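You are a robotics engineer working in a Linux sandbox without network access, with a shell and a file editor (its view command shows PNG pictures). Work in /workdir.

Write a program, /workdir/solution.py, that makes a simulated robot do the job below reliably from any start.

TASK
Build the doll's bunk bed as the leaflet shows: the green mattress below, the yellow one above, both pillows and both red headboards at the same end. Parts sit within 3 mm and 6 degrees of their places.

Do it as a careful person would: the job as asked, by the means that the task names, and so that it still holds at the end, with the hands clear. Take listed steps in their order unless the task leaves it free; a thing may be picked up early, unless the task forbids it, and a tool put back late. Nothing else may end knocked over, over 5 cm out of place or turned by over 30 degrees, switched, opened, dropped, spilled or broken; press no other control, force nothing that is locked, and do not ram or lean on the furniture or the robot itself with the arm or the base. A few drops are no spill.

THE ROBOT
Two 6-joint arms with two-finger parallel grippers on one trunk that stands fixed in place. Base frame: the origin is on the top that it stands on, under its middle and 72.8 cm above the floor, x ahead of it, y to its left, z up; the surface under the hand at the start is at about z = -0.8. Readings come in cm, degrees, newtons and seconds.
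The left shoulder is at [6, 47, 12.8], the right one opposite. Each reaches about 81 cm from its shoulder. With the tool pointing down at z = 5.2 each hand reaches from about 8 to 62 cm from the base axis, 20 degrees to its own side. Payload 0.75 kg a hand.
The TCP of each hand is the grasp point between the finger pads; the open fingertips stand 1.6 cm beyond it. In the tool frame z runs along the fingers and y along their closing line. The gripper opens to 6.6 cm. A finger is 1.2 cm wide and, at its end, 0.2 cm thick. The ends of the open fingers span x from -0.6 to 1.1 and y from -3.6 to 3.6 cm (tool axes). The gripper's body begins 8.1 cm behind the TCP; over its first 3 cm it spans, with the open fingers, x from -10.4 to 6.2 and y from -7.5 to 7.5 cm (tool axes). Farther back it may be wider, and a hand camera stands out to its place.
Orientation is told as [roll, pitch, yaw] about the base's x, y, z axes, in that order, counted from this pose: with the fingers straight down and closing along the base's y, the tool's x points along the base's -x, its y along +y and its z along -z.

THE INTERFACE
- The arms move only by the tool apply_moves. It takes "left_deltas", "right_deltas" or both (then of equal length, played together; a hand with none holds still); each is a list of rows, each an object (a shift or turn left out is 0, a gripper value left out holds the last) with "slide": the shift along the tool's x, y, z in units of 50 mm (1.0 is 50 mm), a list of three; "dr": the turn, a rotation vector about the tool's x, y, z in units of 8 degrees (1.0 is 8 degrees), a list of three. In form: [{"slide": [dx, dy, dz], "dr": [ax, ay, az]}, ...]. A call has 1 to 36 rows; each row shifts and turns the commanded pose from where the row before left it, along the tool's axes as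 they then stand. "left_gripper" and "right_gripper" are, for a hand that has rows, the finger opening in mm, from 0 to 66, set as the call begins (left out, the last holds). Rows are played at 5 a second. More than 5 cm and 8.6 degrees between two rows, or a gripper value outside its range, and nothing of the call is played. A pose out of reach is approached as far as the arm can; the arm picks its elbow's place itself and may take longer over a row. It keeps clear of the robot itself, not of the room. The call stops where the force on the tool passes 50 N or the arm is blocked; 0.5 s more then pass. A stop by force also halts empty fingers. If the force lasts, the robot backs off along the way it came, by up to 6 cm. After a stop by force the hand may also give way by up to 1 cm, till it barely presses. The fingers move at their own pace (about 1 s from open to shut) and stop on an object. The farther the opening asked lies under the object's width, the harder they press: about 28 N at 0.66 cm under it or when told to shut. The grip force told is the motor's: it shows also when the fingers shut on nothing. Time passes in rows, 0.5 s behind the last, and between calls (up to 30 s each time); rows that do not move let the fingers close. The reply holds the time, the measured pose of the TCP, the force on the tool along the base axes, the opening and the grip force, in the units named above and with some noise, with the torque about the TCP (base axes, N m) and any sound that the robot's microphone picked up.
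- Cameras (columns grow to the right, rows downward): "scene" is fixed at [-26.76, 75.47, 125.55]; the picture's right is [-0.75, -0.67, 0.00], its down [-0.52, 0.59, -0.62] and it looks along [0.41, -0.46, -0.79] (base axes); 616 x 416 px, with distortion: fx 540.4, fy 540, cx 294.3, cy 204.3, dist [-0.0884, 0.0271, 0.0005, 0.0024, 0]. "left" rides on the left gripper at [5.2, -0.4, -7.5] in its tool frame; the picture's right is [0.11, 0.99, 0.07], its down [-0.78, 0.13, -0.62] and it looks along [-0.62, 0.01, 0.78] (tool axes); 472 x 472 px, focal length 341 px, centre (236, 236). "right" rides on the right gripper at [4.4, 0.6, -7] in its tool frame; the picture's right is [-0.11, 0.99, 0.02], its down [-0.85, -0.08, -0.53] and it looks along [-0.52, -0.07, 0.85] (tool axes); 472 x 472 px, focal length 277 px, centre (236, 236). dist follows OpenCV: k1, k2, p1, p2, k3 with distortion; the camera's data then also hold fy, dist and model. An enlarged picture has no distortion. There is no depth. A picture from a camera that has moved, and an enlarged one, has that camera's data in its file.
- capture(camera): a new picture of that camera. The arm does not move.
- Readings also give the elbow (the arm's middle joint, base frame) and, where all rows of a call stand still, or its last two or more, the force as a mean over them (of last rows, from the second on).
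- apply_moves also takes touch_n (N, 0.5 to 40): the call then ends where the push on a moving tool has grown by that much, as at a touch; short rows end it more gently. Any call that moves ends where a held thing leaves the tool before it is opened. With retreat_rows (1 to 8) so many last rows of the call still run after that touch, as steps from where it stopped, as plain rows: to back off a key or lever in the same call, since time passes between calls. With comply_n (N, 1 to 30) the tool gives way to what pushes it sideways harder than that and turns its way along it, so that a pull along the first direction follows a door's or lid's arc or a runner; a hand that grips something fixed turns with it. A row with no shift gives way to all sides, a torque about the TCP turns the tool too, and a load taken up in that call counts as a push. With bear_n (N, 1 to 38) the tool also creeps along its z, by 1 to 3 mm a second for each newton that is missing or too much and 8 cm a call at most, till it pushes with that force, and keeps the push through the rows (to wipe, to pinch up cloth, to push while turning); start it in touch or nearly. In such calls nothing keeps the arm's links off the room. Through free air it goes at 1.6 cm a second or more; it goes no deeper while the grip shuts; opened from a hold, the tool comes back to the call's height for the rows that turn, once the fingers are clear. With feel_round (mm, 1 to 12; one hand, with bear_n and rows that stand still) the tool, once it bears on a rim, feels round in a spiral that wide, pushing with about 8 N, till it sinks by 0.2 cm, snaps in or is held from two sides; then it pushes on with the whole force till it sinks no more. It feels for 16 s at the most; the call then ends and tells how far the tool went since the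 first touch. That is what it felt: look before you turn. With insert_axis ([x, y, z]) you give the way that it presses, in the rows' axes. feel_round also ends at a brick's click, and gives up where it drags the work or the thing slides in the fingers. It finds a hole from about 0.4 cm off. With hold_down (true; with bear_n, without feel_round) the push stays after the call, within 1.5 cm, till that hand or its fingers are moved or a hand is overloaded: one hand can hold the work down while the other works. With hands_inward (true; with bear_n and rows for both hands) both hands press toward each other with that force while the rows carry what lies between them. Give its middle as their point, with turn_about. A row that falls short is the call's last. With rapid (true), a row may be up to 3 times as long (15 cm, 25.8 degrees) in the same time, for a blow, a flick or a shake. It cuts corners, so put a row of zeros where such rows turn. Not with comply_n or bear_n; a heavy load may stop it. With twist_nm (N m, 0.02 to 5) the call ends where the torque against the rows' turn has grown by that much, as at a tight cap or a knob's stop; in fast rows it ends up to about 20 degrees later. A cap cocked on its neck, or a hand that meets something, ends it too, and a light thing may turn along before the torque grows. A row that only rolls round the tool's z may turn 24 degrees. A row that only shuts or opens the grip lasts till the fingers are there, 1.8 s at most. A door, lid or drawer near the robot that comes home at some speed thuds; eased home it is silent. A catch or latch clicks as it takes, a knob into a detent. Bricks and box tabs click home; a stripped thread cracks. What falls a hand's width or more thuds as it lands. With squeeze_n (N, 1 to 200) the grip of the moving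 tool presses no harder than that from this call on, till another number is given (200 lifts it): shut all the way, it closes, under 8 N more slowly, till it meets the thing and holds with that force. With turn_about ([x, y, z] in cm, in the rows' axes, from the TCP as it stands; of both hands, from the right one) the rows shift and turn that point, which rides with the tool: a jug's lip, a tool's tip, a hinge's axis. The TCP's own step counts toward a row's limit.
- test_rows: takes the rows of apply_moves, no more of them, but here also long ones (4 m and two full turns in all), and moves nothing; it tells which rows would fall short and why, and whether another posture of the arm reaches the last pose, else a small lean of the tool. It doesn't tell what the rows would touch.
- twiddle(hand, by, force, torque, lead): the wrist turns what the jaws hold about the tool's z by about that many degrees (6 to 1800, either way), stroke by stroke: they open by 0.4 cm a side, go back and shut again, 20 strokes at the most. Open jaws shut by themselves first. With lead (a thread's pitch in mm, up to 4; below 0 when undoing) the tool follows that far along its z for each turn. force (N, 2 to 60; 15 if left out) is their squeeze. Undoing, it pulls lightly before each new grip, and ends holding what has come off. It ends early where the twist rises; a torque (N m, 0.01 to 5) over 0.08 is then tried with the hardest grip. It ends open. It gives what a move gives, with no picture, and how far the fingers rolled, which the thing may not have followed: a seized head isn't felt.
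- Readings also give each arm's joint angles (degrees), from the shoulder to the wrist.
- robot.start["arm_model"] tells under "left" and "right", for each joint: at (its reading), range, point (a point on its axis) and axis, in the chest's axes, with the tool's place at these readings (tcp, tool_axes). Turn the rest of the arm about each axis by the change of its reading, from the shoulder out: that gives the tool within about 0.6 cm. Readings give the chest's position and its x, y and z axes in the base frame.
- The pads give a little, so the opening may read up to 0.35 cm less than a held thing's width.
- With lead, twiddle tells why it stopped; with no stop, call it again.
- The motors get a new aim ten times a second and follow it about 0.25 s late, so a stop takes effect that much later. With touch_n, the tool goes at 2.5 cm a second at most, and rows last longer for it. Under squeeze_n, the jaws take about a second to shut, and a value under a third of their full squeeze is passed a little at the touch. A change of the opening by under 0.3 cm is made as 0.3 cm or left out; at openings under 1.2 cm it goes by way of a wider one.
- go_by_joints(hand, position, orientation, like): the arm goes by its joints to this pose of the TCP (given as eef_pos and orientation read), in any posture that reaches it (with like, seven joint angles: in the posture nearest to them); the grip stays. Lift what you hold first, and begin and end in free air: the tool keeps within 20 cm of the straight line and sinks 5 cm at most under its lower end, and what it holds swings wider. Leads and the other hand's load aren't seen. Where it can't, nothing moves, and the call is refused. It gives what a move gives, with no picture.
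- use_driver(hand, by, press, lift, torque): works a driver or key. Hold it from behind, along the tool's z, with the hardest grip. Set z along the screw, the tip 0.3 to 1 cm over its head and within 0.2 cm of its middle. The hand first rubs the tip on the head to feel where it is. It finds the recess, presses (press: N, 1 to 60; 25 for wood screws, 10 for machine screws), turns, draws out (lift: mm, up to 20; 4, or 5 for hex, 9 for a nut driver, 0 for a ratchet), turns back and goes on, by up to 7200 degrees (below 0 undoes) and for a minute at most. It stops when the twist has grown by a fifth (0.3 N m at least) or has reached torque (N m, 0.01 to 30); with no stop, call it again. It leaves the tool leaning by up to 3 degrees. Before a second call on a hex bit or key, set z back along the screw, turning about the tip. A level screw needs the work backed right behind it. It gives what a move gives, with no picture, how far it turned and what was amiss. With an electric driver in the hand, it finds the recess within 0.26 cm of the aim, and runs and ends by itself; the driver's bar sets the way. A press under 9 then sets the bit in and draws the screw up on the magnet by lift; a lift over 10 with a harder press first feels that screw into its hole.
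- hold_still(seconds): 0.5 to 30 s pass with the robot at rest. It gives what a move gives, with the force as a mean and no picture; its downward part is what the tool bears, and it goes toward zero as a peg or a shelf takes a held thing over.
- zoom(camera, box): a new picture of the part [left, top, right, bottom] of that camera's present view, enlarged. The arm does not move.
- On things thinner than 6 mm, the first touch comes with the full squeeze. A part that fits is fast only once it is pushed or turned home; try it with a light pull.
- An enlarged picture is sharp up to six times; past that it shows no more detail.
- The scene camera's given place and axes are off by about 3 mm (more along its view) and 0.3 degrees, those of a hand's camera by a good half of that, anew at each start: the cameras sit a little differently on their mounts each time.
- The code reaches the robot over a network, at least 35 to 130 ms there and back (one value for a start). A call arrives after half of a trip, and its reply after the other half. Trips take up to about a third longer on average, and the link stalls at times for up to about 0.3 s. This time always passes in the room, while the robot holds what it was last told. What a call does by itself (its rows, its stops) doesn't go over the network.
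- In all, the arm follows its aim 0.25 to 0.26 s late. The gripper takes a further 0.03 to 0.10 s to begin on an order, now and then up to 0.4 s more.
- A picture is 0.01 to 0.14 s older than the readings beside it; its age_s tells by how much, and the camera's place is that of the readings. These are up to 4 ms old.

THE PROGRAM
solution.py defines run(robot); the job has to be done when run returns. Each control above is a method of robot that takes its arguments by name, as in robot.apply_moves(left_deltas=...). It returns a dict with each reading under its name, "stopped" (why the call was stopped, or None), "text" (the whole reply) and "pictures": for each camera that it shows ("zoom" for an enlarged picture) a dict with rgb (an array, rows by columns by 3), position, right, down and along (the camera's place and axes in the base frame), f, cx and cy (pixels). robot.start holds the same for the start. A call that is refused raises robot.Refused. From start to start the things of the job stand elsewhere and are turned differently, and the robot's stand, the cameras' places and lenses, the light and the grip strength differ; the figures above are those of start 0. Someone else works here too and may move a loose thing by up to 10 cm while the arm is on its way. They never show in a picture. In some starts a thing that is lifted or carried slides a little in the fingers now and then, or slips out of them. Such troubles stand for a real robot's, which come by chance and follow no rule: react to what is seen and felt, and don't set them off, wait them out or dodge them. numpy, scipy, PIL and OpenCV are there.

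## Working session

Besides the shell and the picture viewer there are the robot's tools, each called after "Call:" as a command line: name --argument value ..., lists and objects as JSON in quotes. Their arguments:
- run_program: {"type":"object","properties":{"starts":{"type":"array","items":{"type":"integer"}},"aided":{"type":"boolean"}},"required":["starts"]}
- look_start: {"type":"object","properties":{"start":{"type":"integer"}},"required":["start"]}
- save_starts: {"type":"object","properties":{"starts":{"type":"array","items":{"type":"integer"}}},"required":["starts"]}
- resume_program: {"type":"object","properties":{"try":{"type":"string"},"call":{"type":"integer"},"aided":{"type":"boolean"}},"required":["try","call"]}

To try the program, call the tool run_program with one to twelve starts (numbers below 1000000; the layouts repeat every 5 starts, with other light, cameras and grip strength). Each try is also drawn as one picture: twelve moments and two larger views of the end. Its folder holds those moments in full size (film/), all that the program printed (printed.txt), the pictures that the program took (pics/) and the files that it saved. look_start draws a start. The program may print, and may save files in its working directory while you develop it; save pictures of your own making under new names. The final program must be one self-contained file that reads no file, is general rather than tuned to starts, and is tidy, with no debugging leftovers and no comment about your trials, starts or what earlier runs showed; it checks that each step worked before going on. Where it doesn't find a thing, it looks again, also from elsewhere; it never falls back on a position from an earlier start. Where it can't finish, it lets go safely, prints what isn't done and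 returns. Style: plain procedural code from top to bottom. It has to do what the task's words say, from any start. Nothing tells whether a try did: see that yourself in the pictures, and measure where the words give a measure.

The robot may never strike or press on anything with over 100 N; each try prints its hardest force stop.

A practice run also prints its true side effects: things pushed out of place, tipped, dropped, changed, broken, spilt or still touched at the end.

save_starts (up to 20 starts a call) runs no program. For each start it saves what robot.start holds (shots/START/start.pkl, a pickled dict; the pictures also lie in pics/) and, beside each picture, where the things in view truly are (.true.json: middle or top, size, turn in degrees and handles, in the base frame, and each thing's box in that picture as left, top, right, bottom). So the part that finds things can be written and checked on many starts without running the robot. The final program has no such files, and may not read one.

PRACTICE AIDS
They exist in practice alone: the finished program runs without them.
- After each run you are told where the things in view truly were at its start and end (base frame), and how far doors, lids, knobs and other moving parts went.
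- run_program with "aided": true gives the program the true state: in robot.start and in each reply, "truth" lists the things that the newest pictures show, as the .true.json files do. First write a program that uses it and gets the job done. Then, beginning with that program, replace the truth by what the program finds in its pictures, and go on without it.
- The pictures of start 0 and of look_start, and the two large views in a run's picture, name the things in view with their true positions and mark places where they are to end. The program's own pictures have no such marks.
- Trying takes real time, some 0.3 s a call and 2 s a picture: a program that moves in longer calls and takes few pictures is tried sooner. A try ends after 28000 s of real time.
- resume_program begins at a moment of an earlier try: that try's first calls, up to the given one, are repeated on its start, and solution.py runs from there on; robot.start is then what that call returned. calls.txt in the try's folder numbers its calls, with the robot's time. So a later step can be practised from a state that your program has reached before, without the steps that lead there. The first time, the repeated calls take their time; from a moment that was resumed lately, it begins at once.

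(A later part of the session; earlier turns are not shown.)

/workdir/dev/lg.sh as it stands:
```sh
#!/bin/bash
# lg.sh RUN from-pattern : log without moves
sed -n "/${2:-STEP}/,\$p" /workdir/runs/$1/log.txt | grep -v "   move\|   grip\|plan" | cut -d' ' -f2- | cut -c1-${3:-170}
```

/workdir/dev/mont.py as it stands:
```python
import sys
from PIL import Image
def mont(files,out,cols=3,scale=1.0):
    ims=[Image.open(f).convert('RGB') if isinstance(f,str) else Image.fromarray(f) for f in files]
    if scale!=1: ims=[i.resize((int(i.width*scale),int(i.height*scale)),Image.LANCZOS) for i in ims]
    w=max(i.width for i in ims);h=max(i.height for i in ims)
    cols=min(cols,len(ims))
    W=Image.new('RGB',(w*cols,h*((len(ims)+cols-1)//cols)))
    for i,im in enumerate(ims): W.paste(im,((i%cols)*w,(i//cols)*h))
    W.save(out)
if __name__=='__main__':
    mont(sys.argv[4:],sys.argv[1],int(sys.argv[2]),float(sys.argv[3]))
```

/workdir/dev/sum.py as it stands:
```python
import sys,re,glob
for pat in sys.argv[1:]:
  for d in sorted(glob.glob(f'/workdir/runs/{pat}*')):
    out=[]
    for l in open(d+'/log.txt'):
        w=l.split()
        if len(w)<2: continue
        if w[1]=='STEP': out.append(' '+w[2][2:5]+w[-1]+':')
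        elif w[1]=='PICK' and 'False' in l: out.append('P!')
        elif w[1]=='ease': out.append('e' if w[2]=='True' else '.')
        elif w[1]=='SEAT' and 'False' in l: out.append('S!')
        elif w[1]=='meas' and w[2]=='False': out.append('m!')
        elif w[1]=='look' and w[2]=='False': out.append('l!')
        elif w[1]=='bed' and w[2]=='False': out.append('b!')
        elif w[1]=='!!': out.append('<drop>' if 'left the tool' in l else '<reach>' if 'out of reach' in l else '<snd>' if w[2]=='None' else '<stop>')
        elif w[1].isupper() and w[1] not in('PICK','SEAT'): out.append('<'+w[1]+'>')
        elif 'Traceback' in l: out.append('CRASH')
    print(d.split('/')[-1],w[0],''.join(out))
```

Call:
run_program --starts '[46,47,48,49,50,53]'

```text
start 46: the program ran to its end; ended at 469 s after 277 calls; force stops 0; side effects: bunk post1 is still touched; picture: runs/029_start46/film.png
truly, at the start (base frame, cm): bed post middle [42.7, 25.9, 5.2], turned -1.0 degrees; bed post middle [42.4, 22.1, 5.2], turned 104.0 degrees; bed post middle [42.1, 18.2, 5.2], turned -67.0 degrees; bed post middle [41.8, 14.4, 5.2], turned -43.0 degrees; upper bunk frame middle [33.8, 21.0, 2.5], turned 84.0 degrees; bed slat middle [19.5, -16.7, 1.3], turned -95.0 degrees; bed slat middle [19.1, -21.5, 1.3], turned 85.0 degrees; bed slat middle [18.7, -26.3, 1.3], turned 85.0 degrees; green mattress middle [22.1, 21.8, 1.5], turned -95.0 degrees; yellow mattress middle [21.5, -34.8, 1.5], turned -5.0 degrees; guard rail middle [32.7, -21.2, 2.5], turned 85.0 degrees; bunk ladder middle [32.7, -33.3, 7.4], turned -95.0 degrees; lower bunk frame middle [24.1, -1.1, 3.1], turned -95.0 degrees; blue work board middle [31.4, -1.7, 0.8], turned -95.0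 degrees; leaflet middle [61.0, 34.6, 12.6], turned -95.0 degrees
truly, at the end (base frame, cm): bed post middle [21.0, 8.2, 7.7], turned 117.0 degrees; bed post middle [5.4, 0.2, 0.0], turned -4.0 degrees; bed post middle [28.1, 6.5, 6.8], turned -81.0 degrees; upper bunk frame middle [33.8, 21.0, 2.5], turned 84.0 degrees; bed slat middle [19.1, -21.5, 1.3], turned 85.0 degrees; green mattress middle [24.0, -1.3, 3.8], turned -94.0 degrees; yellow mattress middle [21.5, -34.8, 1.5], turned -5.0 degrees; guard rail middle [32.7, -21.2, 2.5], turned 85.0 degrees; bunk ladder middle [32.7, -33.3, 7.4], turned -95.0 degrees; lower bunk frame middle [23.9, -1.1, 3.1], turned -94.0 degrees; blue work board middle [31.4, -1.7, 0.8], turned -95.0 degrees
truly, parts that move: toy crane skip slides from 0 (shut) to 150 (open) mm: -0 at the start, -0 to -0 on the way, -0 at the end
Not done: post, upper frame, slat, slat, slat, yellow mattress, guard rail, ladder

start 47: the program ran to its end; ended at 742 s after 492 calls; force stops 0; side effects: none; picture: runs/029_start47/film.png
truly, at the start (base frame, cm): bed post middle [41.7, 30.2, 5.5], turned -162.0 degrees; bed post middle [41.7, 26.3, 5.5], turned 8.0 degrees; bed post middle [41.7, 22.4, 5.5], turned 38.0 degrees; bed post middle [41.7, 18.5, 5.5], turned -100.0 degrees; upper bunk frame middle [33.2, 25.0, 2.8], turned 82.0 degrees; bed slat middle [21.5, -14.9, 1.5], turned 90.0 degrees; bed slat middle [21.5, -19.8, 1.5], turned 139.0 degrees; bed slat middle [21.5, -24.7, 1.5], turned -90.0 degrees; green mattress middle [21.1, 24.4, 1.7], turned -90.0 degrees; yellow mattress middle [24.9, -33.0, 1.7], turned 0.0 degrees; guard rail middle [35.3, -18.3, 2.8], turned 91.0 degrees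; bunk ladder middle [36.2, -30.6, 7.7], turned -90.0 degrees; lower bunk frame middle [25.0, 1.3, 3.4], turned -90.0 degrees; blue work board middle [32.3, 1.3, 1.0], turned -90.0 degrees; leaflet middle [59.1, 39.8, 12.8], turned -90.0 degrees
truly, at the end (base frame, cm): bed post middle [21.2, -6.7, 7.1], turned 144.0 degrees; bed post middle [28.6, 9.4, 7.1], turned -22.0 degrees; bed post middle [21.3, 9.4, 7.1], turned 0.0 degrees; bed post middle [28.5, -6.7, 7.1], turned -132.0 degrees; upper bunk frame middle [24.9, 1.3, 13.0], turned -90.0 degrees; green mattress middle [24.8, 1.4, 4.1], turned -90.0 degrees; yellow mattress middle [24.9, 1.3, 13.1], turned -90.0 degrees; guard rail middle [21.3, 4.0, 13.4], turned 89.0 degrees; bunk ladder middle [20.8, -3.0, 7.7], turned -90.0 degrees; lower bunk frame middle [24.9, 1.4, 3.4], turned -90.0 degrees; blue work board middle [32.3, 1.3, 1.0], turned -90.0 degrees

start 48: the program ran to its end; ended at 832 s after 552 calls; force stops 0; side effects: none; picture: runs/029_start48/film.png
truly, at the start (base frame, cm): bed post middle [40.6, 27.5, 5.7], turned 180.0 degrees; bed post middle [40.3, 23.8, 5.7], turned 103.0 degrees; bed post middle [40.1, 20.0, 5.7], turned -134.0 degrees; bed post middle [39.9, 16.2, 5.7], turned -3.0 degrees; upper bunk frame middle [33.2, 21.2, 3.0], turned 93.0 degrees; bed slat middle [18.7, -14.7, 1.8], turned 87.0 degrees; bed slat middle [18.4, -19.4, 1.8], turned -93.0 degrees; bed slat middle [16.8, -24.5, 1.8], turned -82.0 degrees; green mattress middle [20.4, 23.0, 2.0], turned -93.0 degrees; yellow mattress middle [21.0, -32.3, 2.0], turned -3.0 degrees; guard rail middle [31.7, -18.8, 3.0], turned 87.0 degrees; bunk ladder middle [31.9, -30.6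, 7.8], turned -93.0 degrees; lower bunk frame middle [22.9, 0.7, 3.6], turned -93.0 degrees; blue work board middle [30.0, 0.3, 1.4], turned -93.0 degrees; leaflet middle [58.9, 37.1, 13.2], turned -93.0 degrees; toy crane jib middle [72.2, -4.5, 14.4], turned to 0.0 degrees (shut 0.0, open 90.0)
truly, at the end (base frame, cm): bed post middle [25.8, -7.5, 7.2], turned 150.0 degrees; bed post middle [19.8, 8.4, 7.2], turned -109.0 degrees; bed post middle [26.7, 8.0, 7.2], turned -149.0 degrees; bed post middle [18.8, -7.1, 7.2], turned -31.0 degrees; upper bunk frame middle [22.8, 0.4, 12.8], turned -93.0 degrees; bed slat middle [22.5, -4.4, 11.3], turned 87.0 degrees; bed slat middle [22.8, 0.4, 11.3], turned -93.0 degrees; bed slat middle [23.1, 5.2, 11.3], turned -93.0 degrees; green mattress middle [22.8, 0.6, 4.3], turned -94.0 degrees; yellow mattress middle [22.7, 0.5, 13.0], turned -93.0 degrees; guard rail middle [19.5, 3.1, 13.2], turned 87.0 degrees; bunk ladder middle [18.7, -3.6, 7.8], turned -94.0 degrees; lower bunk frame middle [22.8, 0.5, 3.6], turned -94.0 degrees; blue work board middle [30.0, 0.3, 1.4], turned -93.0 degrees
truly, parts that move: toy crane jib turns from 0 (shut) to 90 (open) degrees: 0 at the start, 0 to 0 on the way, 0 at the end; toy crane skip slides from 0 (shut) to 150 (open) mm: -0 at the start, -0 to -0 on the way, -0 at the end

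start 49: the program ran to its end; ended at 763 s after 493 calls; force stops 0; side effects: none; picture: runs/029_start49/film.png
truly, at the start (base frame, cm): bed post middle [41.8, 31.2, 5.1], turned -72.0 degrees; bed post middle [41.8, 27.3, 5.1], turned 115.0 degrees; bed post middle [41.7, 23.5, 5.1], turned 89.0 degrees; bed post middle [41.7, 19.6, 5.1], turned 108.0 degrees; upper bunk frame middle [32.5, 27.3, 2.4], turned 86.0 degrees; bed slat middle [21.6, -12.8, 1.2], turned 89.0 degrees; bed slat middle [21.1, -16.9, 1.2], turned -86.0 degrees; bed slat middle [21.4, -22.4, 1.2], turned -91.0 degrees; green mattress middle [21.6, 25.7, 1.4], turned -91.0 degrees; yellow mattress middle [24.7, -30.6, 1.4], turned -1.0 degrees; guard rail middle [35.0, -16.3, 2.4], turned 89.0 degrees; bunk ladder middle [35.7, -28.4, 7.3], turned -91.0 degrees; lower bunk frame middle [25.1, 3.0, 3.0], turned -91.0 degrees; blue work board middle [32.3, 2.9, 0.7], turned -91.0 degrees; leaflet middle [59.5, 41.1, 12.5], turned -91.0 degrees
truly, at the end (base frame, cm): bed post middle [21.3, -4.7, 6.6], turned -124.0 degrees; bed post middle [28.7, 11.0, 6.6], turned 84.0 degrees; bed post middle [21.6, 11.1, 6.6], turned 59.0 degrees; bed post middle [28.5, -4.8, 6.6], turned 78.0 degrees; upper bunk frame middle [25.0, 3.1, 12.4], turned -91.0 degrees; green mattress middle [25.1, 3.2, 3.7], turned -90.0 degrees; yellow mattress middle [25.1, 3.0, 12.6], turned -91.0 degrees; guard rail middle [21.5, 5.7, 12.8], turned 89.0 degrees; bunk ladder middle [21.0, -1.1, 7.3], turned -91.0 degrees; lower bunk frame middle [25.0, 3.2, 3.0], turned -91.0 degrees; blue work board middle [32.3, 2.9, 0.7], turned -91.0 degrees
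truly, parts that move: toy crane jib turns from 0 (shut) to 90 (open) degrees: 0 at the start, 0 to 0 on the way, 0 at the end; toy crane crank turns from 0 (shut) to 720 (open) degrees: -0 at the start, -0 to -0 on the way, -0 at the end

start 50: the program ran to its end; ended at 739 s after 502 calls; force stops 0; side effects: none; picture: runs/029_start50/film.png
truly, at the start (base frame, cm): bed post middle [39.1, 31.5, 4.9], turned 72.0 degrees; bed post middle [39.4, 27.8, 4.9], turned 76.0 degrees; bed post middle [39.8, 24.1, 4.9], turned 6.0 degrees; bed post middle [40.1, 20.3, 4.9], turned -174.0 degrees; upper bunk frame middle [30.9, 23.9, 2.3], turned -95.0 degrees; bed slat middle [23.9, -13.3, 1.1], turned 90.0 degrees; bed slat middle [24.4, -17.9, 1.1], turned -55.0 degrees; bed slat middle [24.8, -22.6, 1.1], turned -85.0 degrees; green mattress middle [20.0, 24.1, 1.3], turned -85.0 degrees; yellow mattress middle [28.8, -30.2, 1.3], turned 5.0 degrees; guard rail middle [37.3, -15.3, 2.3], turned 95.0 degrees; bunk ladder middle [39.3, -26.9, 7.0], turned -85.0 degrees; lower bunk frame middle [25.8, 2.5, 2.9], turned -85.0 degrees; blue work board middle [32.8, 3.1, 0.6], turned -85.0 degrees; leaflet middle [55.8, 43.9, 12.5], turned -85.0 degrees
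truly, at the end (base frame, cm): bed post middle [30.1, -4.6, 6.4], turned 30.0 degrees; bed post middle [23.2, -5.2, 6.4], turned 31.0 degrees; bed post middle [28.6, 10.8, 6.4], turned -21.0 degrees; bed post middle [21.7, 10.1, 6.4], turned 169.0 degrees; upper bunk frame middle [25.9, 2.8, 12.1], turned -84.0 degrees; green mattress middle [25.9, 2.9, 3.6], turned -84.0 degrees; yellow mattress middle [26.0, 2.9, 12.2], turned -85.0 degrees; guard rail middle [22.2, 4.9, 12.4], turned 95.0 degrees; bunk ladder middle [22.4, -1.9, 7.0], turned -84.0 degrees; lower bunk frame middle [25.9, 2.8, 2.9], turned -85.0 degrees; blue work board middle [32.8, 3.1, 0.6], turned -85.0 degrees
truly, parts that move: toy crane skip slides from 0 (shut) to 150 (open) mm: -0 at the start, -0 to -0 on the way, -0 at the end

start 53: the program ran to its end; ended at 831 s after 526 calls; force stops 0; side effects: none; picture: runs/029_start53/film.png
truly, at the start (base frame, cm): bed post middle [40.6, 27.5, 5.7], turned 180.0 degrees; bed post middle [40.3, 23.8, 5.7], turned 103.0 degrees; bed post middle [40.1, 20.0, 5.7], turned -134.0 degrees; bed post middle [39.9, 16.2, 5.7], turned -3.0 degrees; upper bunk frame middle [33.2, 21.2, 3.0], turned 93.0 degrees; bed slat middle [18.7, -14.7, 1.8], turned 87.0 degrees; bed slat middle [18.4, -19.4, 1.8], turned -93.0 degrees; bed slat middle [16.8, -24.5, 1.8], turned -82.0 degrees; green mattress middle [20.4, 23.0, 2.0], turned -93.0 degrees; yellow mattress middle [21.0, -32.3, 2.0], turned -3.0 degrees; guard rail middle [31.7, -18.8, 3.0], turned 87.0 degrees; bunk ladder middle [31.9, -30.6, 7.8], turned -93.0 degrees; lower bunk frame middle [22.9, 0.7, 3.6], turned -93.0 degrees; blue work board middle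 [30.0, 0.3, 1.4], turned -93.0 degrees; leaflet middle [58.9, 37.1, 13.2], turned -93.0 degrees; toy crane jib middle [72.2, -4.5, 14.4], turned to 0.0 degrees (shut 0.0, open 90.0)
truly, at the end (base frame, cm): bed post middle [19.8, 8.7, 7.2], turned 71.0 degrees; bed post middle [25.9, -7.2, 7.2], turned -168.0 degrees; bed post middle [19.0, -6.8, 7.2], turned -38.0 degrees; upper bunk frame middle [22.9, 0.8, 12.8], turned -93.0 degrees; bed slat middle [22.6, -4.0, 11.3], turned 87.0 degrees; bed slat middle [23.2, 5.5, 11.3], turned -93.0 degrees; bed slat middle [22.9, 0.7, 11.3], turned -93.0 degrees; green mattress middle [23.0, 0.6, 4.3], turned -93.0 degrees; yellow mattress middle [22.9, 0.8, 13.0], turned -93.0 degrees; guard rail middle [19.6, 3.5, 13.2], turned 87.0 degrees; bunk ladder middle [18.8, -3.3, 7.8], turned -93.0 degrees; lower bunk frame middle [22.9, 0.8, 3.6], turned -93.0 degrees; blue work board middle [30.0, 0.2, 1.4], turned -93.0 degrees
truly, parts that move: toy crane jib turns from 0 (shut) to 90 (open) degrees: 0 at the start, 0 to 0 on the way, 0 at the end; toy crane skip slides from 0 (shut) to 150 (open) mm: -0 at the start, -0 to -0 on the way, -0 at the end
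```

```bash
cd /workdir; python3 dev/sum.py 029; dev/lg.sh 029_start46 '' 220 | grep -v '^\S* cal ' | head -150
```

```text
029_start46 [533/76]  gre69:<drop>e pos99:e pos133:e pos165:e pos198:e<FORGET>S! pos237:b!m!<PUTBACK><reach><reach> pos270:<reach>P! pos271:<reach>P! pos272:<reach>P! pos273:<reach>P! pos274:<reach>P! pos275:<reach>P!<reach>
029_start47 [877/86]  gre69:<drop>P! gre75:<drop>e pos104:e pos137:e pos174:ee pos220:e upp256:e sla290:e sla327:e sla363:e yel396:e gua424:e lad458:e
029_start48 [988/114]  gre70:e pos98:e pos132:e pos166:e pos198:e<FORGET>S! pos236:eee upp303:e sla339:.e sla386:e sla421:e yel454:<drop>e gua485:e lad517:e
029_start49 [926/85]  gre68:e pos97:e pos134:e pos171:e pos203:e upp240:e sla273:e sla309:e sla343:ee yel393:e gua422:e lad454:e
029_start50 [920/103]  gre77:<drop>e pos109:e pos143:e pos176:e pos209:e upp243:ee sla289:.e sla335:e sla371:e yel404:<drop>e gua435:e lad468:e
029_start53 [973/96]  gre68:<drop><FORGET> gre79:<drop>P! gre88:e pos120:e pos155:e pos189:e pos222:e upp255:e sla291:e sla325:.<PUTBACK> sla364:e sla397:e yel430:<drop>e gua460:e lad492:e
STEP ('green mattress', 'lower frame', (0, 0, -0.8)) call 69
  look True #40:0.95,0.95,0.76 [-0.04 -0.03 -0.1 0.63 0.53 -0.08]
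!! stopped in row 4 (left hand): the held thing left the tool; the commanded pose is now the measured one ['t: 191.6', "left joints allow a turn about the tool's z of: [120.0, -220.0]", 'stopped in row 4 (left hand): the
PICK green mattress True 5.16
  meas True 5.16 #42:0,0.93 n29:0.74 d [0.1 0 0.3 0.8 0.3 -0.1] off [0.16 0.06 3.97 1.53 -0.52 0.06] reg [0 0 0]
  meas True 5.16 #46:0,0.92 n29:0.75 d [0 0 0 -0.4 -0.1 0.1] off [-0.01 0.11 2.33 -0.67 0.33 -0.3] reg [0 0 0]
  ease True draws 3 [0.04 -0.04 1.09] [0.15 0.01 0.38] end [0.1 -0.02 -0.23]
SEAT green mattress True #50:0.97,0.25,0.92 [0.07 0.07 -0.07 0.26 0.11 -0.25]
STEP ('post', 'lower frame', (-8.2, -3.7, 3.6)) call 99
  look True #54:0.85,0.85 [0 0.05 0.04 0.26 -0.14 -0.01]
PICK post True 1.23
  meas True 1.23 #56:85,0.93 n1:0.92 d [0 0 -0.1 0.1 0 -0.1] off [0.05 0.02 3.79 0.18 0.1 0.04] reg [-0.07 -0.07 -0.11]
  meas True 1.23 #60:84,0.91 n1:0.91 d [0 0 0 0 0 0] off [-0.04 0.06 2.16 0.1 0.08 -0.04] reg [-0.09 -0.07 -0.14]
  ease True draws 3 [-0.03 -0.01 1.6] [0.04 0.08 0.53] end [-0.06 -0.02 0.02]
  meas True 1.23 #64:90,0.92 n1:0.92 d [0 0 0 -0.2 0 0] off [-0.05 -0.03 0.05 -0.17 0.19 0.21] reg [-0.08 -0.09 -0.18]
SEAT post True #68:0.79,0.90,0.90 [0.01 -0.03 0.05 -0.13 0.1 0.15]
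STEP ('post', 'lower frame', (-8.2, 3.7, 3.6)) call 133
  look True #72:0.92,0.92 [0.06 0.01 -0.01 0.04 -0.08 0.01]
PICK post True 1.23
  meas True 1.23 #74:91,0.92 n1:0.90 d [0.1 0.1 -0.2 0.6 -0.1 -0.1] off [0.16 -0.1 3.97 0.66 0.28 -0.13] reg [-0.1 -0.01 -0.07]
  meas True 1.23 #78:91,0.91 n1:0.92 d [0 0 0 0 -0.1 0] off [-0.04 0 2.26 0.09 0.39 -0.18] reg [-0.07 0.01 -0.09]
  ease True draws 2 [-0.05 -0.05 1.29] [0.12 0.02 0.63] end [0.04 -0.03 0.01]
  meas True 1.23 #82:90,0.91 n1:0.83 d [0 0 0 -0.1 -0.4 0] off [0.02 -0.02 0.06 -0.08 0.52 0.27] reg [-0.09 0 -0.11]
SEAT post True #86:0.88,0.86,0.86 [-0.01 -0.03 0.07 -0.1 0.07 0.27]
STEP ('post', 'lower frame', (8.2, -3.7, 3.6)) call 165
  look True #90:0.88,0.88 [0.01 0.01 -0.02 0.07 -0.13 0]
PICK post True 1.23
  meas True 1.23 #92:78,0.88 n1:0.82 d [-0.1 -0.1 0 -0.1 0 0] off [-0.08 0.04 3.78 -0.2 0.08 0.47] reg [0.06 0 -0.07]
  meas True 1.23 #96:74,0.88 n1:0.86 d [0 0 0 0 -0.1 0] off [-0.16 0.07 2 0.27 0.33 -0.26] reg [0.07 0 -0.11]
  ease True draws 3 [-0.02 0.02 1.5] [0.13 0.09 0.68] end [-0.12 -0.06 -0.16]
  meas True 1.23 #100:74,0.86 n1:0.80 d [0 0 -0.2 0.3 1.8 -0.1] off [-0.03 -0.05 0.04 0.93 -1.12 -0.04] reg [0.06 0 -0.14]
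SEAT post True #104:0.76,0.84,0.84 [0.01 0.02 0.06 -0.18 -0.09 -0.03]
STEP ('post', 'lower frame', (8.2, 3.7, 3.6)) call 198
  look True #108:0.90,0.90 [-0.03 0.02 0.07 0.1 -0.23 -0.01]
PICK post True 1.23
  meas True 1.23 #110:87,0.91 n1:0.90 d [-0.1 0 0 0.1 -0.3 0] off [-0.08 -0.09 3.73 -0.05 0.11 -0.01] reg [0.02 0.03 -0.09]
  meas True 1.23 #114:91,0.89 n1:0.93 d [0 0 0 0 0 0] off [-0.1 0.01 1.93 0.09 0.26 -0.19] reg [0.01 0.04 -0.1]
  ease True draws 3 [-0.17 -0.03 1.6] [0.02 0.05 0.63] end [-0.19 -0.04 -0.05]
  meas True 1.2 #118:90,0.88 n1:0.91 d [0 0 -0.1 -0.3 2.2 0] off [-0.14 -0.02 0.06 0.32 -1.88 0.14] reg [0.02 0.08 -0.09]
  bed True #124:0.68 [-0.05 0.18 0 0 0 0.09]
FORGET post [21.56 6.9 6.66]
SEAT post False #122:0.73,0.19,0.18 [-0.08 -0.2 0.06 0.32 -1.88 0.13]
STEP ('post', 'lower frame', (8.2, 3.7, 3.6)) call 237
spot post #132:0.14,0.20,0.42,0.76,0.62 #133:0.17,0.14,0.20,0.14,0.42 ->
spot post #135:0.41,0.46,0.18,0.38,0.92 -> [27.4 -18 0.9 -77.3 63.5 77.5]
  look True #136:0.76,0.76 [-0.13 -0.22 -0.03 -0.15 0.37 0]
PICK post True 1.23
  bed True #137:0.75 [0 0.01 0 0 0 0.31]
  bed False #140:0.08 #141:0.07 #142:0.06 [0 0 0 0 0 0]
  meas False
PUTBACK post
!! None ['t: 454.4', 'right hand out of reach, approached as far as the arm can: row 1 (row 1: the arm would meet the other arm; short by 0.7 cm and 1.0 degrees)', "right joints allow a turn about the tool's z of: [50.0,
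!! None ['t: 458.2', 'right hand out of reach, approached as far as the arm can: row 1 (row 1: the arm would meet the other arm; short by 0.7 cm and 0.0 degrees)', "right joints allow a turn about the tool's z of: [50.0,
STEP ('post', 'lower frame', (8.2, 3.7, 3.6)) call 270
!! None ['t: 461.3', 'right hand out of reach, approached as far as the arm can: row 1 (row 1: the arm would meet the other arm; short by 0.9 cm and 1.0 degrees)', "right joints allow a turn about the tool's z of: [50.0,
PICK post False 6.6
STEP ('post', 'lower frame', (8.2, 3.7, 3.6)) call 271
!! None ['t: 462.5', 'right hand out of reach, approached as far as the arm can: row 1 (row 1: the arm would meet the other arm; short by 0.9 cm and 1.0 degrees)', "right joints allow a turn about the tool's z of: [50.0,
PICK post False 6.6
STEP ('post', 'lower frame', (8.2, 3.7, 3.6)) call 272
!! None ['t: 463.6', 'right hand out of reach, approached as far as the arm can: row 1 (row 1: the arm would meet the other arm; short by 0.9 cm and 1.0 degrees)', "right joints allow a turn about the tool's z of: [50.0,
PICK post False 6.6
STEP ('post', 'lower frame', (8.2, 3.7, 3.6)) call 273
!! None ['t: 464.8', 'right hand out of reach, approached as far as the arm can: row 1 (row 1: the arm would meet the other arm; short by 0.9 cm and 1.0 degrees)', "right joints allow a turn about the tool's z of: [50.0,
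PICK post False 6.6
STEP ('post', 'lower frame', (8.2, 3.7, 3.6)) call 274
!! None ['t: 465.9', 'right hand out of reach, approached as far as the arm can: row 1 (row 1: the arm would meet the other arm; short by 0.9 cm and 1.0 degrees)', "right joints allow a turn about the tool's z of: [50.0,
PICK post False 6.6
STEP ('post', 'lower frame', (8.2, 3.7, 3.6)) call 275
!! None ['t: 467.1', 'right hand out of reach, approached as far as the arm can: row 1 (row 1: the arm would meet the other arm; short by 0.9 cm and 1.0 degrees)', "right joints allow a turn about the tool's z of: [50.0,
PICK post False 6.6
!! None ['t: 468.5', 'right hand out of reach, approached as far as the arm can: row 1 (row 1: the arm would meet the other arm; short by 1.7 cm and 1.0 degrees)', "right joints allow a turn about the tool's z of: [50.0,
```

View /workdir/runs/029_start46/film.png

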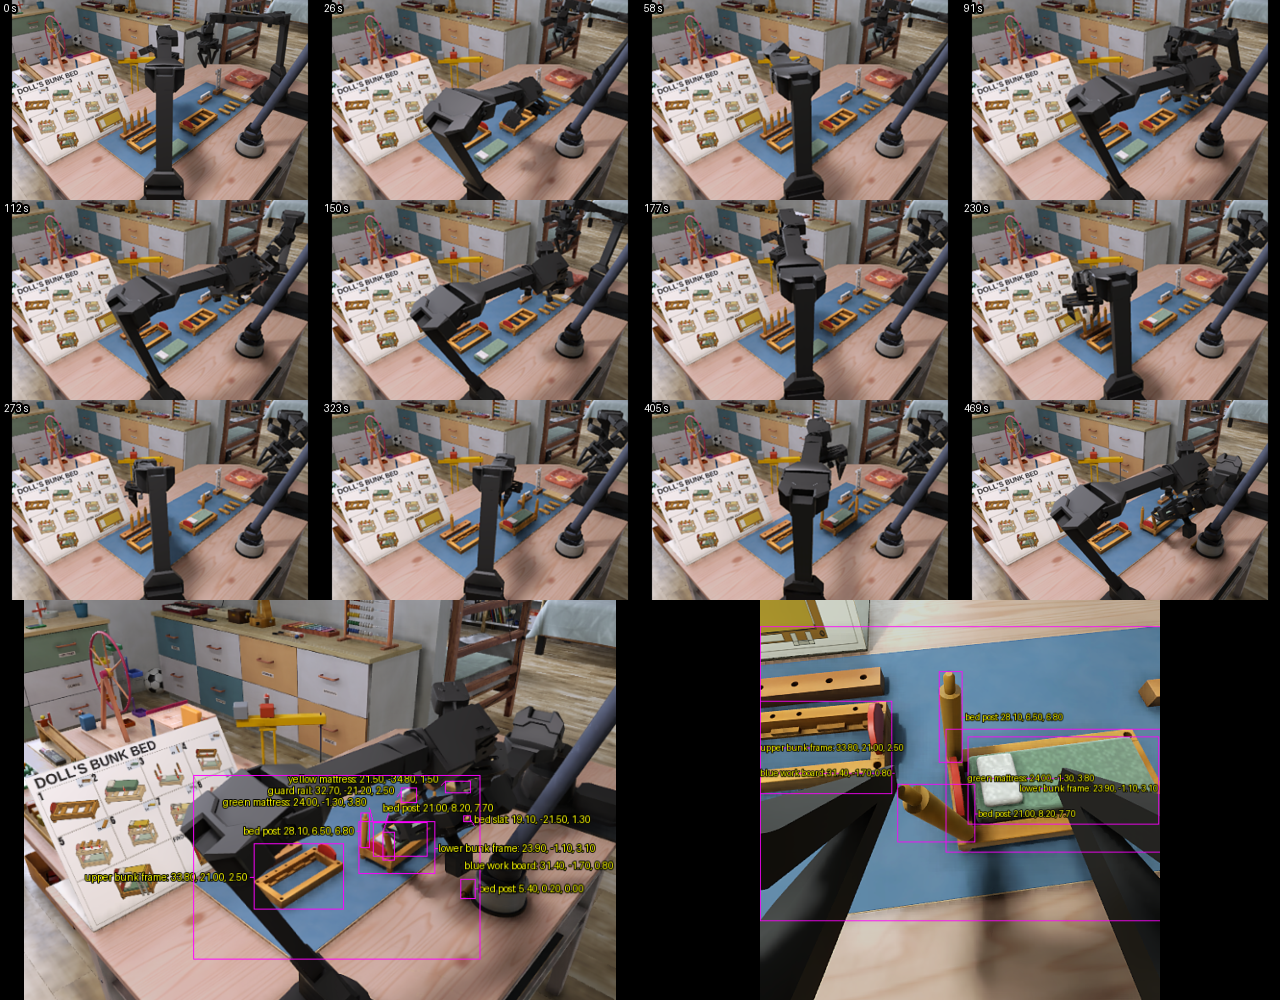

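```bash
cd /workdir && grep -n "STEP ('post', 'lower frame', (8.2, 3.7" runs/029_start46/log.txt | head -3; awk '/call 198/,/call 270/' runs/029_start46/log.txt | cut -c1-230; python3 dev/dv.py 029_start46 4 -0.7 118 119 120 121 122 123 124 125 126 127 128 129
```

```text
152:[388/57] STEP ('post', 'lower frame', (8.2, 3.7, 3.6)) call 198
178:[440/60] STEP ('post', 'lower frame', (8.2, 3.7, 3.6)) call 237
208:[517/73] STEP ('post', 'lower frame', (8.2, 3.7, 3.6)) call 270
[388/57] STEP ('post', 'lower frame', (8.2, 3.7, 3.6)) call 198
[389/58] plan post (0.04, 'left', 'lean', -5) [-35 -60 83 2 63 11]
[392/58]     move l [28.7 22.3 12.6] [42.6 22.3 12.6] [42.6 22.3 11.2] miss [-0.13 -0.06 0.06] [-0.1 0.1 -0.3] F [0.1, -0.4, 3.1] t 348.7
[392/58]   look True #108:0.90,0.90 [-0.03 0.02 0.07 0.1 -0.23 -0.01]
[393/58]     move l [42.7 22.3 10.3] miss [0.03 0.06 0.04] [0.1 0 0] F [0.5, -1.6, 2.5] t 350.2
[395/58]     move l [42.9 22.1 7.8] miss [-0.01 0.05 -0.06] [0 -0.2 0] F [0.3, -0.6, 3.2] t 352.4
[396/58]     grip 0 1.23 22.5
[399/58]     move l [42.8 22.2 11.2] miss [0.04 0.13 -0.03] [0.3 0.1 0.2] F [-0.4, -1.1, -4.4] t 356.8
[399/58] PICK post True 1.23
[406/58]     move l [42.9 22.3 12.8] [21.6 22.3 12.8] [21.6 6.9 12.8] miss [0.02 0.07 0.01] [0.3 -0.1 0] F [-1.5, 5.5, -1.1] t 363.6
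[409/58]   meas True 1.23 #110:87,0.91 n1:0.90 d [-0.1 0 0 0.1 -0.3 0] off [-0.08 -0.09 3.73 -0.05 0.11 -0.01] reg [0.02 0.03 -0.09]
[411/58]     move l [21.5 7 12.8] [21.5 7 11] miss [-0.02 -0.07 0.03] [-0.1 0.1 -0.2] F [0.4, -1.0, 2.5] t 366.5
[414/58]   meas True 1.23 #114:91,0.89 n1:0.93 d [0 0 0 0 0 0] off [-0.1 0.01 1.93 0.09 0.26 -0.19] reg [0.01 0.04 -0.1]
[416/58]     move l [21.5 7 12.5] [21.5 7 10.6] miss [-0.06 -0.1 -0.03] [0.1 0.2 0] F [0.7, -0.5, 2.8] t 369.7
[419/58]     move l [21.5 7 12.5] [21.5 7 10.6] miss [0.02 -0.12 0.1] [-0.4 0 0] F [0.2, 0.2, 2.5] t 372.3
[423/59]     move l [21.5 7 8.9] miss [0.01 -0.18 0.2] [-0.2 -0.1 0.1] F [0.5, -2.1, 8.6] t 375.5
[423/59]   ease True draws 3 [-0.17 -0.03 1.6] [0.02 0.05 0.63] end [-0.19 -0.04 -0.05]
[426/59]   meas True 1.2 #118:90,0.88 n1:0.91 d [0 0 -0.1 -0.3 2.2 0] off [-0.14 -0.02 0.06 0.32 -1.88 0.14] reg [0.02 0.08 -0.09]
[430/59]     grip 3.74 3.72 0.1
[432/59]     move l [21.4 7 12.5] miss [0.15 0 -0.01] [0.1 0.1 0.2] F [-0.5, -1.5, -4.3] t 381.4
[433/59]     grip 6.6 6.6 0.0
[434/59]   bed True #124:0.68 [-0.05 0.18 0 0 0 0.09]
[436/59]     move l [21.7 7.1 16.7] miss [0.11 0.03 -0.02] [0.1 0.1 0.1] F [-0.4, -1.1, -3.2] t 385.9
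[440/60]     move l [21.8 7.1 20.6] miss [0.05 0.02 0.01] [0.2 0 0.1] F [-0.7, -0.7, -4.1] t 388.4
[440/60] FORGET post [21.56 6.9 6.66]
[440/60] SEAT post False #122:0.73,0.19,0.18 [-0.08 -0.2 0.06 0.32 -1.88 0.13]
[440/60] STEP ('post', 'lower frame', (8.2, 3.7, 3.6)) call 237
[443/60]     move l [21.8 7.1 30.2] [19.3 7.1 30.2] miss [-0.13 0.04 0] [0.1 0 -0.1] F [4.0, -10.1, 5.7] t 394.0
[451/63]     move l [21 15 30.2] [21 15 29.1] miss [-0.14 -0.08 0.07] [-0.1 0 0] F [3.7, -6.8, 5.3] t 400.7
[459/67] spot post #132:0.14,0.20,0.42,0.76,0.62 #133:0.17,0.14,0.20,0.14,0.42 ->
[462/68]     move l [8.9 15.2 29.2] [8.9 15.2 28.3] miss [0.02 -0.08 0.03] [0.1 0.1 0.1] F [-1.3, -4.9, 3.8] t 409.4
[464/68]     move r [6.1 -15.1 30.8] [17.7 -23 30.8] miss [-0.2 0.18 -0.02] [-0.6 0.1 0.2] F [-3.1, -5.9, -6.8] t 413.0
[472/71] spot post #135:0.41,0.46,0.18,0.38,0.92 -> [27.4 -18 0.9 -77.3 63.5 77.5]
[472/72] plan post (12.39, 'right', 'lean', 55) [40 -75 134 92 23 -152]
[479/72]     move r [27.1 -22.4 30.8] [27.1 -22.4 4] miss [0.03 0.11 0.05] [0.2 0 0.4] F [0.9, -0.2, 3.3] t 427.9
[480/72]   look True #136:0.76,0.76 [-0.13 -0.22 -0.03 -0.15 0.37 0]
[481/72]     move r [27.3 -22.5 4.2] miss [-0.13 -0.01 -0.18] [-0.4 0.1 0.3] F [-1.3, 0.8, -5.0] t 429.4
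[482/72]     move r [27.7 -21 2.3] miss [0.12 -0.05 0.22] [0.4 -0.3 -0.5] F [-5.4, -8.9, 8.8] t 431.6
[484/72]     move r [27.3 -22.5 4.2] miss [0.07 0.06 0] [0 0 -0.2] F [4.8, 5.5, -3.9] t 433.4
[486/72]     move r [27.7 -21 2.3] miss [0.1 -0.08 0.22] [0.2 -0.5 -0.4] F [-5.9, -7.4, 9.0] t 435.7
[487/72]     move r [27.3 -22.5 4.2] miss [0.09 -0.07 -0.12] [0 -0.1 -0.2] F [4.5, 5.3, -3.5] t 437.5
[489/72]     move r [27.7 -21 2.3] miss [-0.01 -0.09 0.22] [0.1 -0.3 -0.3] F [-5.0, -8.3, 7.2] t 439.7
[491/72]     grip 0 1.2 21.8
[495/72]     move r [27.7 -21 5.8] miss [-0.1 0.01 0.02] [0.1 0 0.2] F [2.9, 0.9, -3.0] t 444.2
[495/72] PICK post True 1.23
[495/72]   bed True #137:0.75 [0 0.01 0 0 0 0.31]
[505/73]     move r [27.6 -21 13.4] [19.7 7.3 13.4] miss [0.16 -0.02 0.2] [0.2 -0.1 -0.1] F [1.5, -4.1, 0.6] t 452.4
[508/73]   bed False #140:0.08 #141:0.07 #142:0.06 [0 0 0 0 0 0]
[508/73]   meas False
[508/73] PUTBACK post
[510/73] !! None ['t: 454.4', 'right hand out of reach, approached as far as the arm can: row 1 (row 1: the arm would meet the other arm; short by 0.7 cm and 1.0 degrees)', "right joints allow a turn about the tool's z of: [50.0, 
[510/73]     move r [19.7 6.9 13.6] [27.7 -21 13.6] [27.7 -21 5.8] miss [-7.81 28.28 7.52] [-76.7 -50.6 35.1] F [0.1, 14.4, 1.2] t 454.4
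[513/73]     grip 3.74 3.72 0.0
[514/73] !! None ['t: 458.2', 'right hand out of reach, approached as far as the arm can: row 1 (row 1: the arm would meet the other arm; short by 0.7 cm and 0.0 degrees)', "right joints allow a turn about the tool's z of: [50.0, 
[514/73]     move r [16.7 6.4 14.7] miss [3.09 0.76 -1.99] [0 0 0] F [0.0, 2.6, -2.4] t 458.2
[517/73]     grip 6.6 6.6 0.0
[517/73] STEP ('post', 'lower frame', (8.2, 3.7, 3.6)) call 270
```

View /workdir/pics/m.png

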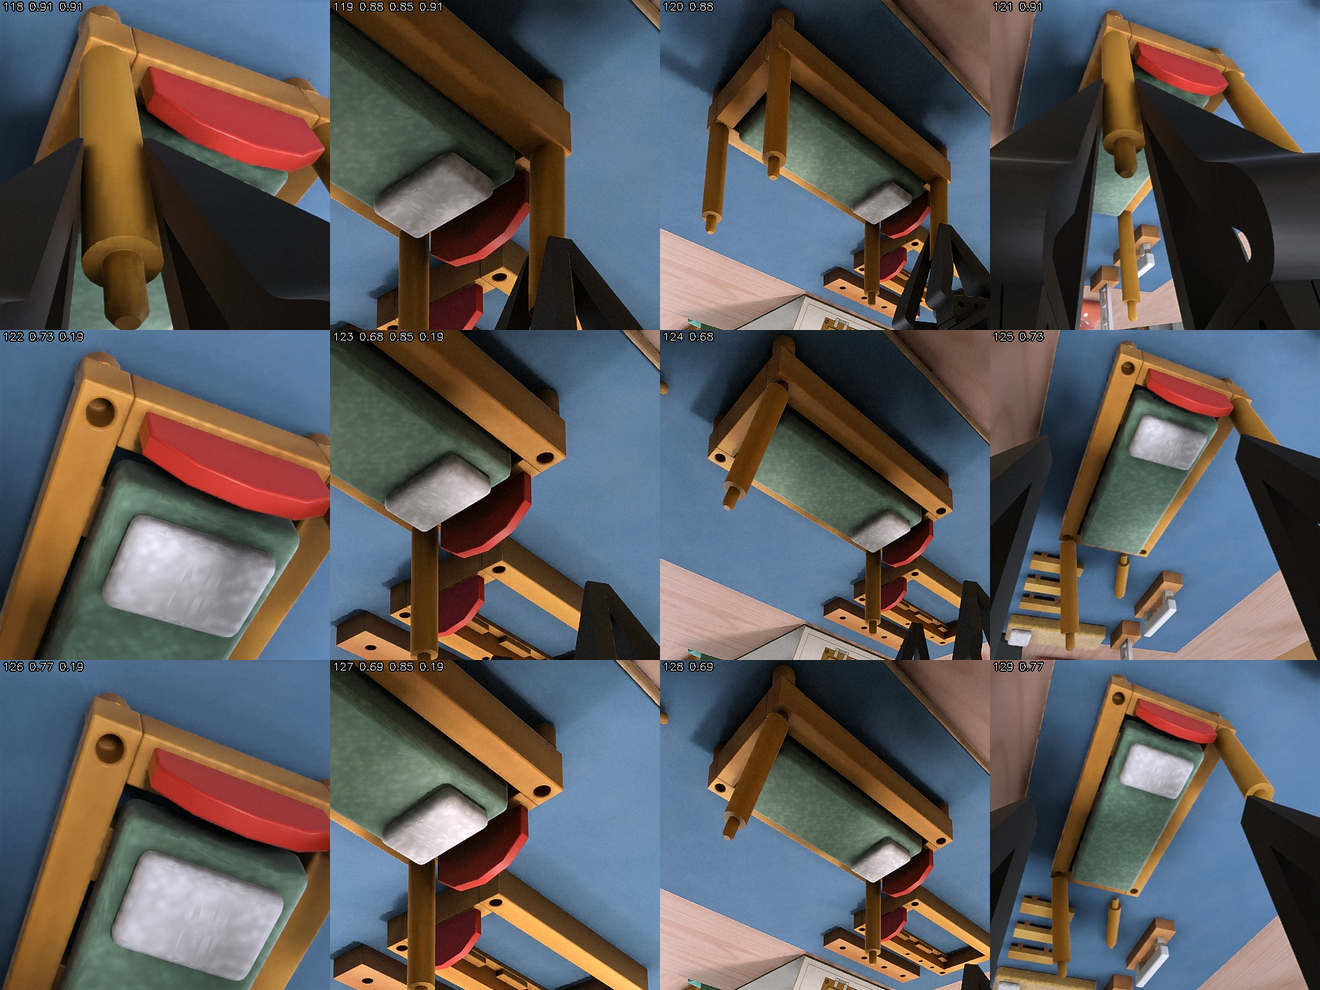

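```bash
cd /workdir && sed -n 215,232p runs/029_start46/calls.txt | cut -c1-300; awk '/call 198/,/call 303/' runs/029_start48/log.txt | cut -c1-200 | head -60; python3 dev/dv.py 029_start48 4 -0.7 118 119 120 121 122 123 124 125
```

```text
215 367.0 s zoom
216 369.7 s apply_moves
217 372.3 s apply_moves
218 373.5 s apply_moves
219 375.5 s apply_moves
220 375.6 s zoom
221 375.7 s zoom
222 375.8 s zoom
223 376.0 s zoom
224 377.1 s apply_moves
225 379.3 s apply_moves
226 381.4 s apply_moves
227 383.4 s apply_moves
228 383.5 s zoom
229 383.6 s zoom
230 383.7 s zoom
231 383.9 s zoom
232 385.9 s apply_moves
[407/70] STEP ('post', 'lower frame', (8.2, 3.7, 3.6)) call 198
[408/71] plan post (0.04, 'left', 'lean', -5) [-34 -67 92 -2 58 5]
[411/71]     move l [26.8 24.3 13.2] [40 24.3 13.2] [40 24.3 11.6] miss [0.04 -0.07 0.03] [-0.3 -0.1 -0.2] F [1.8, 0.6, 3.5] t 359.3
[412/71]   look True #107:0.86,0.86 [-0.11 -0.01 0.14 -0.05 -0.04 0]
[413/71]     move l [39.9 24.3 10.8] miss [0.05 -0.08 -0.05] [0.1 -0.1 -0.2] F [1.7, -0.9, 4.2] t 360.8
[414/71]     move l [40.1 24.1 8.3] miss [0.09 0 0.03] [0 0 0.2] F [1.7, -1.9, 3.8] t 362.9
[416/71]     grip 0 1.17 31.4
[419/71]     move l [40.2 24.1 11.7] miss [0.02 0.12 -0.12] [0.2 0.1 0.3] F [-0.9, 0.1, -5.0] t 367.5
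[419/71] PICK post True 1.17
[425/71]     move l [40.2 24.2 13.4] [20 24.2 13.4] [20 8.7 13.4] miss [0 0.04 -0.05] [0.3 0.1 0] F [-2.9, 7.3, -2.3] t 374.2
[427/71]   meas True 1.17 #109:85,0.82 n1:0.88 d [0.1 0.2 0 0.2 -0.3 0.1] off [0.14 -0.12 3.7 0.22 0.04 0.03] reg [-0.07 0.12 -0.03]
[429/71]     move l [19.8 8.6 13.3] [19.8 8.6 11.5] miss [0.03 -0.04 0.13] [-0.1 0.1 0] F [0.9, -2.5, 3.9] t 376.9
[431/71]   meas True 1.17 #113:87,0.84 n1:0.88 d [0 0 -0.1 0 -0.3 0] off [-0.02 -0.05 2.08 0.02 0.43 0] reg [-0.07 0.14 -0.05]
[434/71]     move l [19.8 8.5 12.9] [19.8 8.5 11.1] miss [0.07 -0.03 -0.05] [-0.1 -0.2 0.1] F [0.6, -1.6, 3.3] t 379.8
[439/72]     move l [19.8 8.5 9.3] miss [0.11 -0.22 0.38] [-0.6 -0.1 0] F [1.2, -3.8, 14.9] t 383.1
[439/72]   ease True draws 2 [-0.03 -0.09 1.44] [0.09 0 0.72] end [-0.28 -0.14 0.12]
[441/72]   meas True 1.17 #117:82,0.82 n1:0.86 d [0 0 0 -0.1 3.5 0] off [-0.17 -0.07 0.16 1.06 -2.67 0.06] reg [-0.07 0.16 -0.04]
[446/72]     grip 3.72 3.67 0.1
[448/72]     move l [19.8 8.6 13.2] miss [0.05 0.11 -0.12] [0.1 0.1 0.1] F [-0.2, 1.0, -5.2] t 388.7
[449/72]     grip 6.6 6.56 0.1
[450/72]   bed True #123:0.79 [-0.14 0.05 0 0 0 0.33]
[452/72]     move l [19.8 8.7 17.2] miss [-0.03 0.09 -0.05] [0 0 0.1] F [0.6, 0.7, -5.5] t 393.0
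[455/73]     move l [19.7 8.8 21.1] miss [0.02 0.01 -0.08] [0.2 0.1 0.1] F [0.0, 1.7, -5.3] t 395.4
[455/73] FORGET post [19.9 8.77 7.27]
[455/73] SEAT post False #121:0.88,0.11,0.22 [0 -0.17 0.16 1.05 -2.67 -0.3]
[455/73] STEP ('post', 'lower frame', (8.2, 3.7, 3.6)) call 236
[459/73]     move l [19.8 8.8 30.7] [17.6 8.9 30.7] miss [-0.02 0.01 -0.1] [0.1 0 -0.2] F [-0.6, 4.9, -4.8] t 400.9
[468/78] spot post #130:0.62,0.12,0.12,0.11,0.58 ->
[470/78]     move l [19.3 16.8 30.6] [19.3 16.8 29.6] miss [0.08 -0.04 0.07] [0.1 -0.1 0.2] F [2.8, -6.4, 4.8] t 409.8
[480/83] spot post #132:0.50,0.46,0.25,0.22,0.93 -> [31.6 6.4 1.2 -104 39.4 102.4]
[480/83] plan post (8.15, 'right', 'lean', -55) [52 -24 38 32 77 80]
[483/83]     move l [5.2 14.8 29.7] [5.2 14.8 28.8] miss [0.09 0.01 0.02] [-0.2 0.3 -0.1] F [-3.1, -5.4, 3.5] t 419.4
[489/83]     move r [31.6 -2.6 28.8] [35.1 3.4 4.4] miss [0 -0.05 0.13] [0.3 -0.1 0] F [-8.0, -10.1, -0.3] t 428.1
[489/83]   look True #133:0.90,0.90 [0.01 0.05 -0.1 0 1.94 0]
[490/83]     move r [35.1 3.4 4.3] miss [0.02 -0.03 0.02] [-0.1 0 -0.2] F [-10.3, -10.0, 0.3] t 429.6
[492/83]     move r [34 4.4 2.2] miss [0.04 0.04 0.06] [-0.1 -0.1 0.1] F [2.8, 2.2, 3.5] t 431.8
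[493/83]     grip 0 1.17 30.9
[496/83]     move r [34.1 4.4 5.7] miss [0.05 -0.02 -0.1] [-0.1 -0.3 0] F [0.3, -0.7, -3.8] t 436.1
[496/83] PICK post True 1.17
[497/84]   bed True #134:0.91 [-0.01 0.07 0 0 0 0.14]
[508/84]     move r [34.1 4.4 14] [20.2 7.9 14] miss [0.06 0.01 -0.06] [-0.2 0.1 -0.2] F [5.4, 8.6, -1.0] t 447.2
[510/84]   meas True 1.17 #135:2,0.89 n1:0.73 d [0.3 0.1 -0.3 -0.1 -1.5 0] off [-0.32 -0.24 3.64 1.2 -0.99 -0.02] reg [0 0 0]
[512/84]     move r [20 8.3 14.1] [20 8.3 12.3] miss [-0.02 -0.02 0.08] [0 0.1 -0.1] F [0.9, 0.5, 2.9] t 449.8
[515/84]   meas True 1.17 #139:18,0.90 n1:0.83 d [-0.1 0 0.1 0.1 -0.2 0] off [0.07 0.07 2 0.22 -0.19 -0.06] reg [0 0 0]
[517/84]     move r [20.1 8.2 13.7] [20.1 8.2 11.9] miss [0.03 -0.02 0.06] [0.3 -0.1 0] F [0.9, 1.3, 3.3] t 452.7
[522/84]     move r [20.1 8.2 10.1] miss [-0.05 0.27 1.24] [1.1 0.3 -0.3] F [0.6, -0.9, 10.0] t 456.2
[522/84]   ease True draws 2 [0.01 -0.04 1.55] [-0.06 0.01 1.03] end [0.42 0.11 1]
[524/85]   meas True 1.17 #143:10,0.89 n1:0.86 d [0.1 0 0.1 -0.3 1.6 0.4] off [0.28 0.07 0.91 -0.26 0.39 -0.3] reg [0 0 0]
[526/85]     move r [20.1 8.5 12.9] miss [-0.03 -0.04 -0.05] [0 -0.2 0.1] F [-0.7, -0.3, -4.0] t 458.4
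[529/85]     move r [20.1 8.2 14.2] [20.1 8.2 12.4] miss [-0.07 0.04 0.08] [0 -0.1 0.4] F [0.5, 1.6, 2.8] t 461.0
[531/85]   meas True 1.17 #147:22,0.90 n1:0.71 d [0.1 0 -0.1 0 -0.4 0] off [-0.01 -0.01 1.94 0.26 -0.32 0.32] reg [0 0 0]
[534/85]     move r [20.1 8.3 13.9] [20.1 8.3 12] miss [0.04 0.11 0.04] [-0.2 -0.2 0.1] F [0.5, -0.4, 1.7] t 464.0
[539/85]     move r [20.1 8.3 10.3] miss [0.08 0.19 1.02] [0.9 0.7 -0.3] F [0.9, 1.3, 9.8] t 467.3
[539/85]   ease True draws 2 [0.09 -0.06 1.52] [-0.05 0.01 0.8] end [0.32 0.04 0.78]
[541/85]   meas True 1.17 #151:10,0.88 n1:0.88 d [-0.1 0 0.1 -0.1 1 0.1] off [0.27 0 0.88 0.33 -0.15 -0.28] reg [0 0 0]
[543/85]     move r [20.2 8.4 12.9] miss [0.08 -0.06 -0.16] [0 -0.1 0.2] F [-0.5, -0.2, -4.6] t 469.6
[546/85]     move r [20.1 8.2 14.2] [20.1 8.2 12.4] miss [-0.03 0.04 0.04] [-0.1 0.2 0.1] F [1.7, 1.1, 3.3] t 472.1
[548/85]   meas True 1.17 #155:22,0.90 n1:0.85 d [0.1 0 0 0.1 -0.3 0] off [0 0.03 1.94 0.44 -0.18 0.14] reg [0 0 0]
[550/85]     move r [20.1 8.2 13.9] [20.1 8.2 12] miss [0.05 0.05 0] [0.2 0.1 -0.1] F [1.2, 1.2, 2.2] t 475.2
[556/86]     move r [20.1 8.2 10.3] miss [0 0.01 0.1] [0.1 -0.1 0.4] F [1.2, 1.0, 2.1] t 478.5
```

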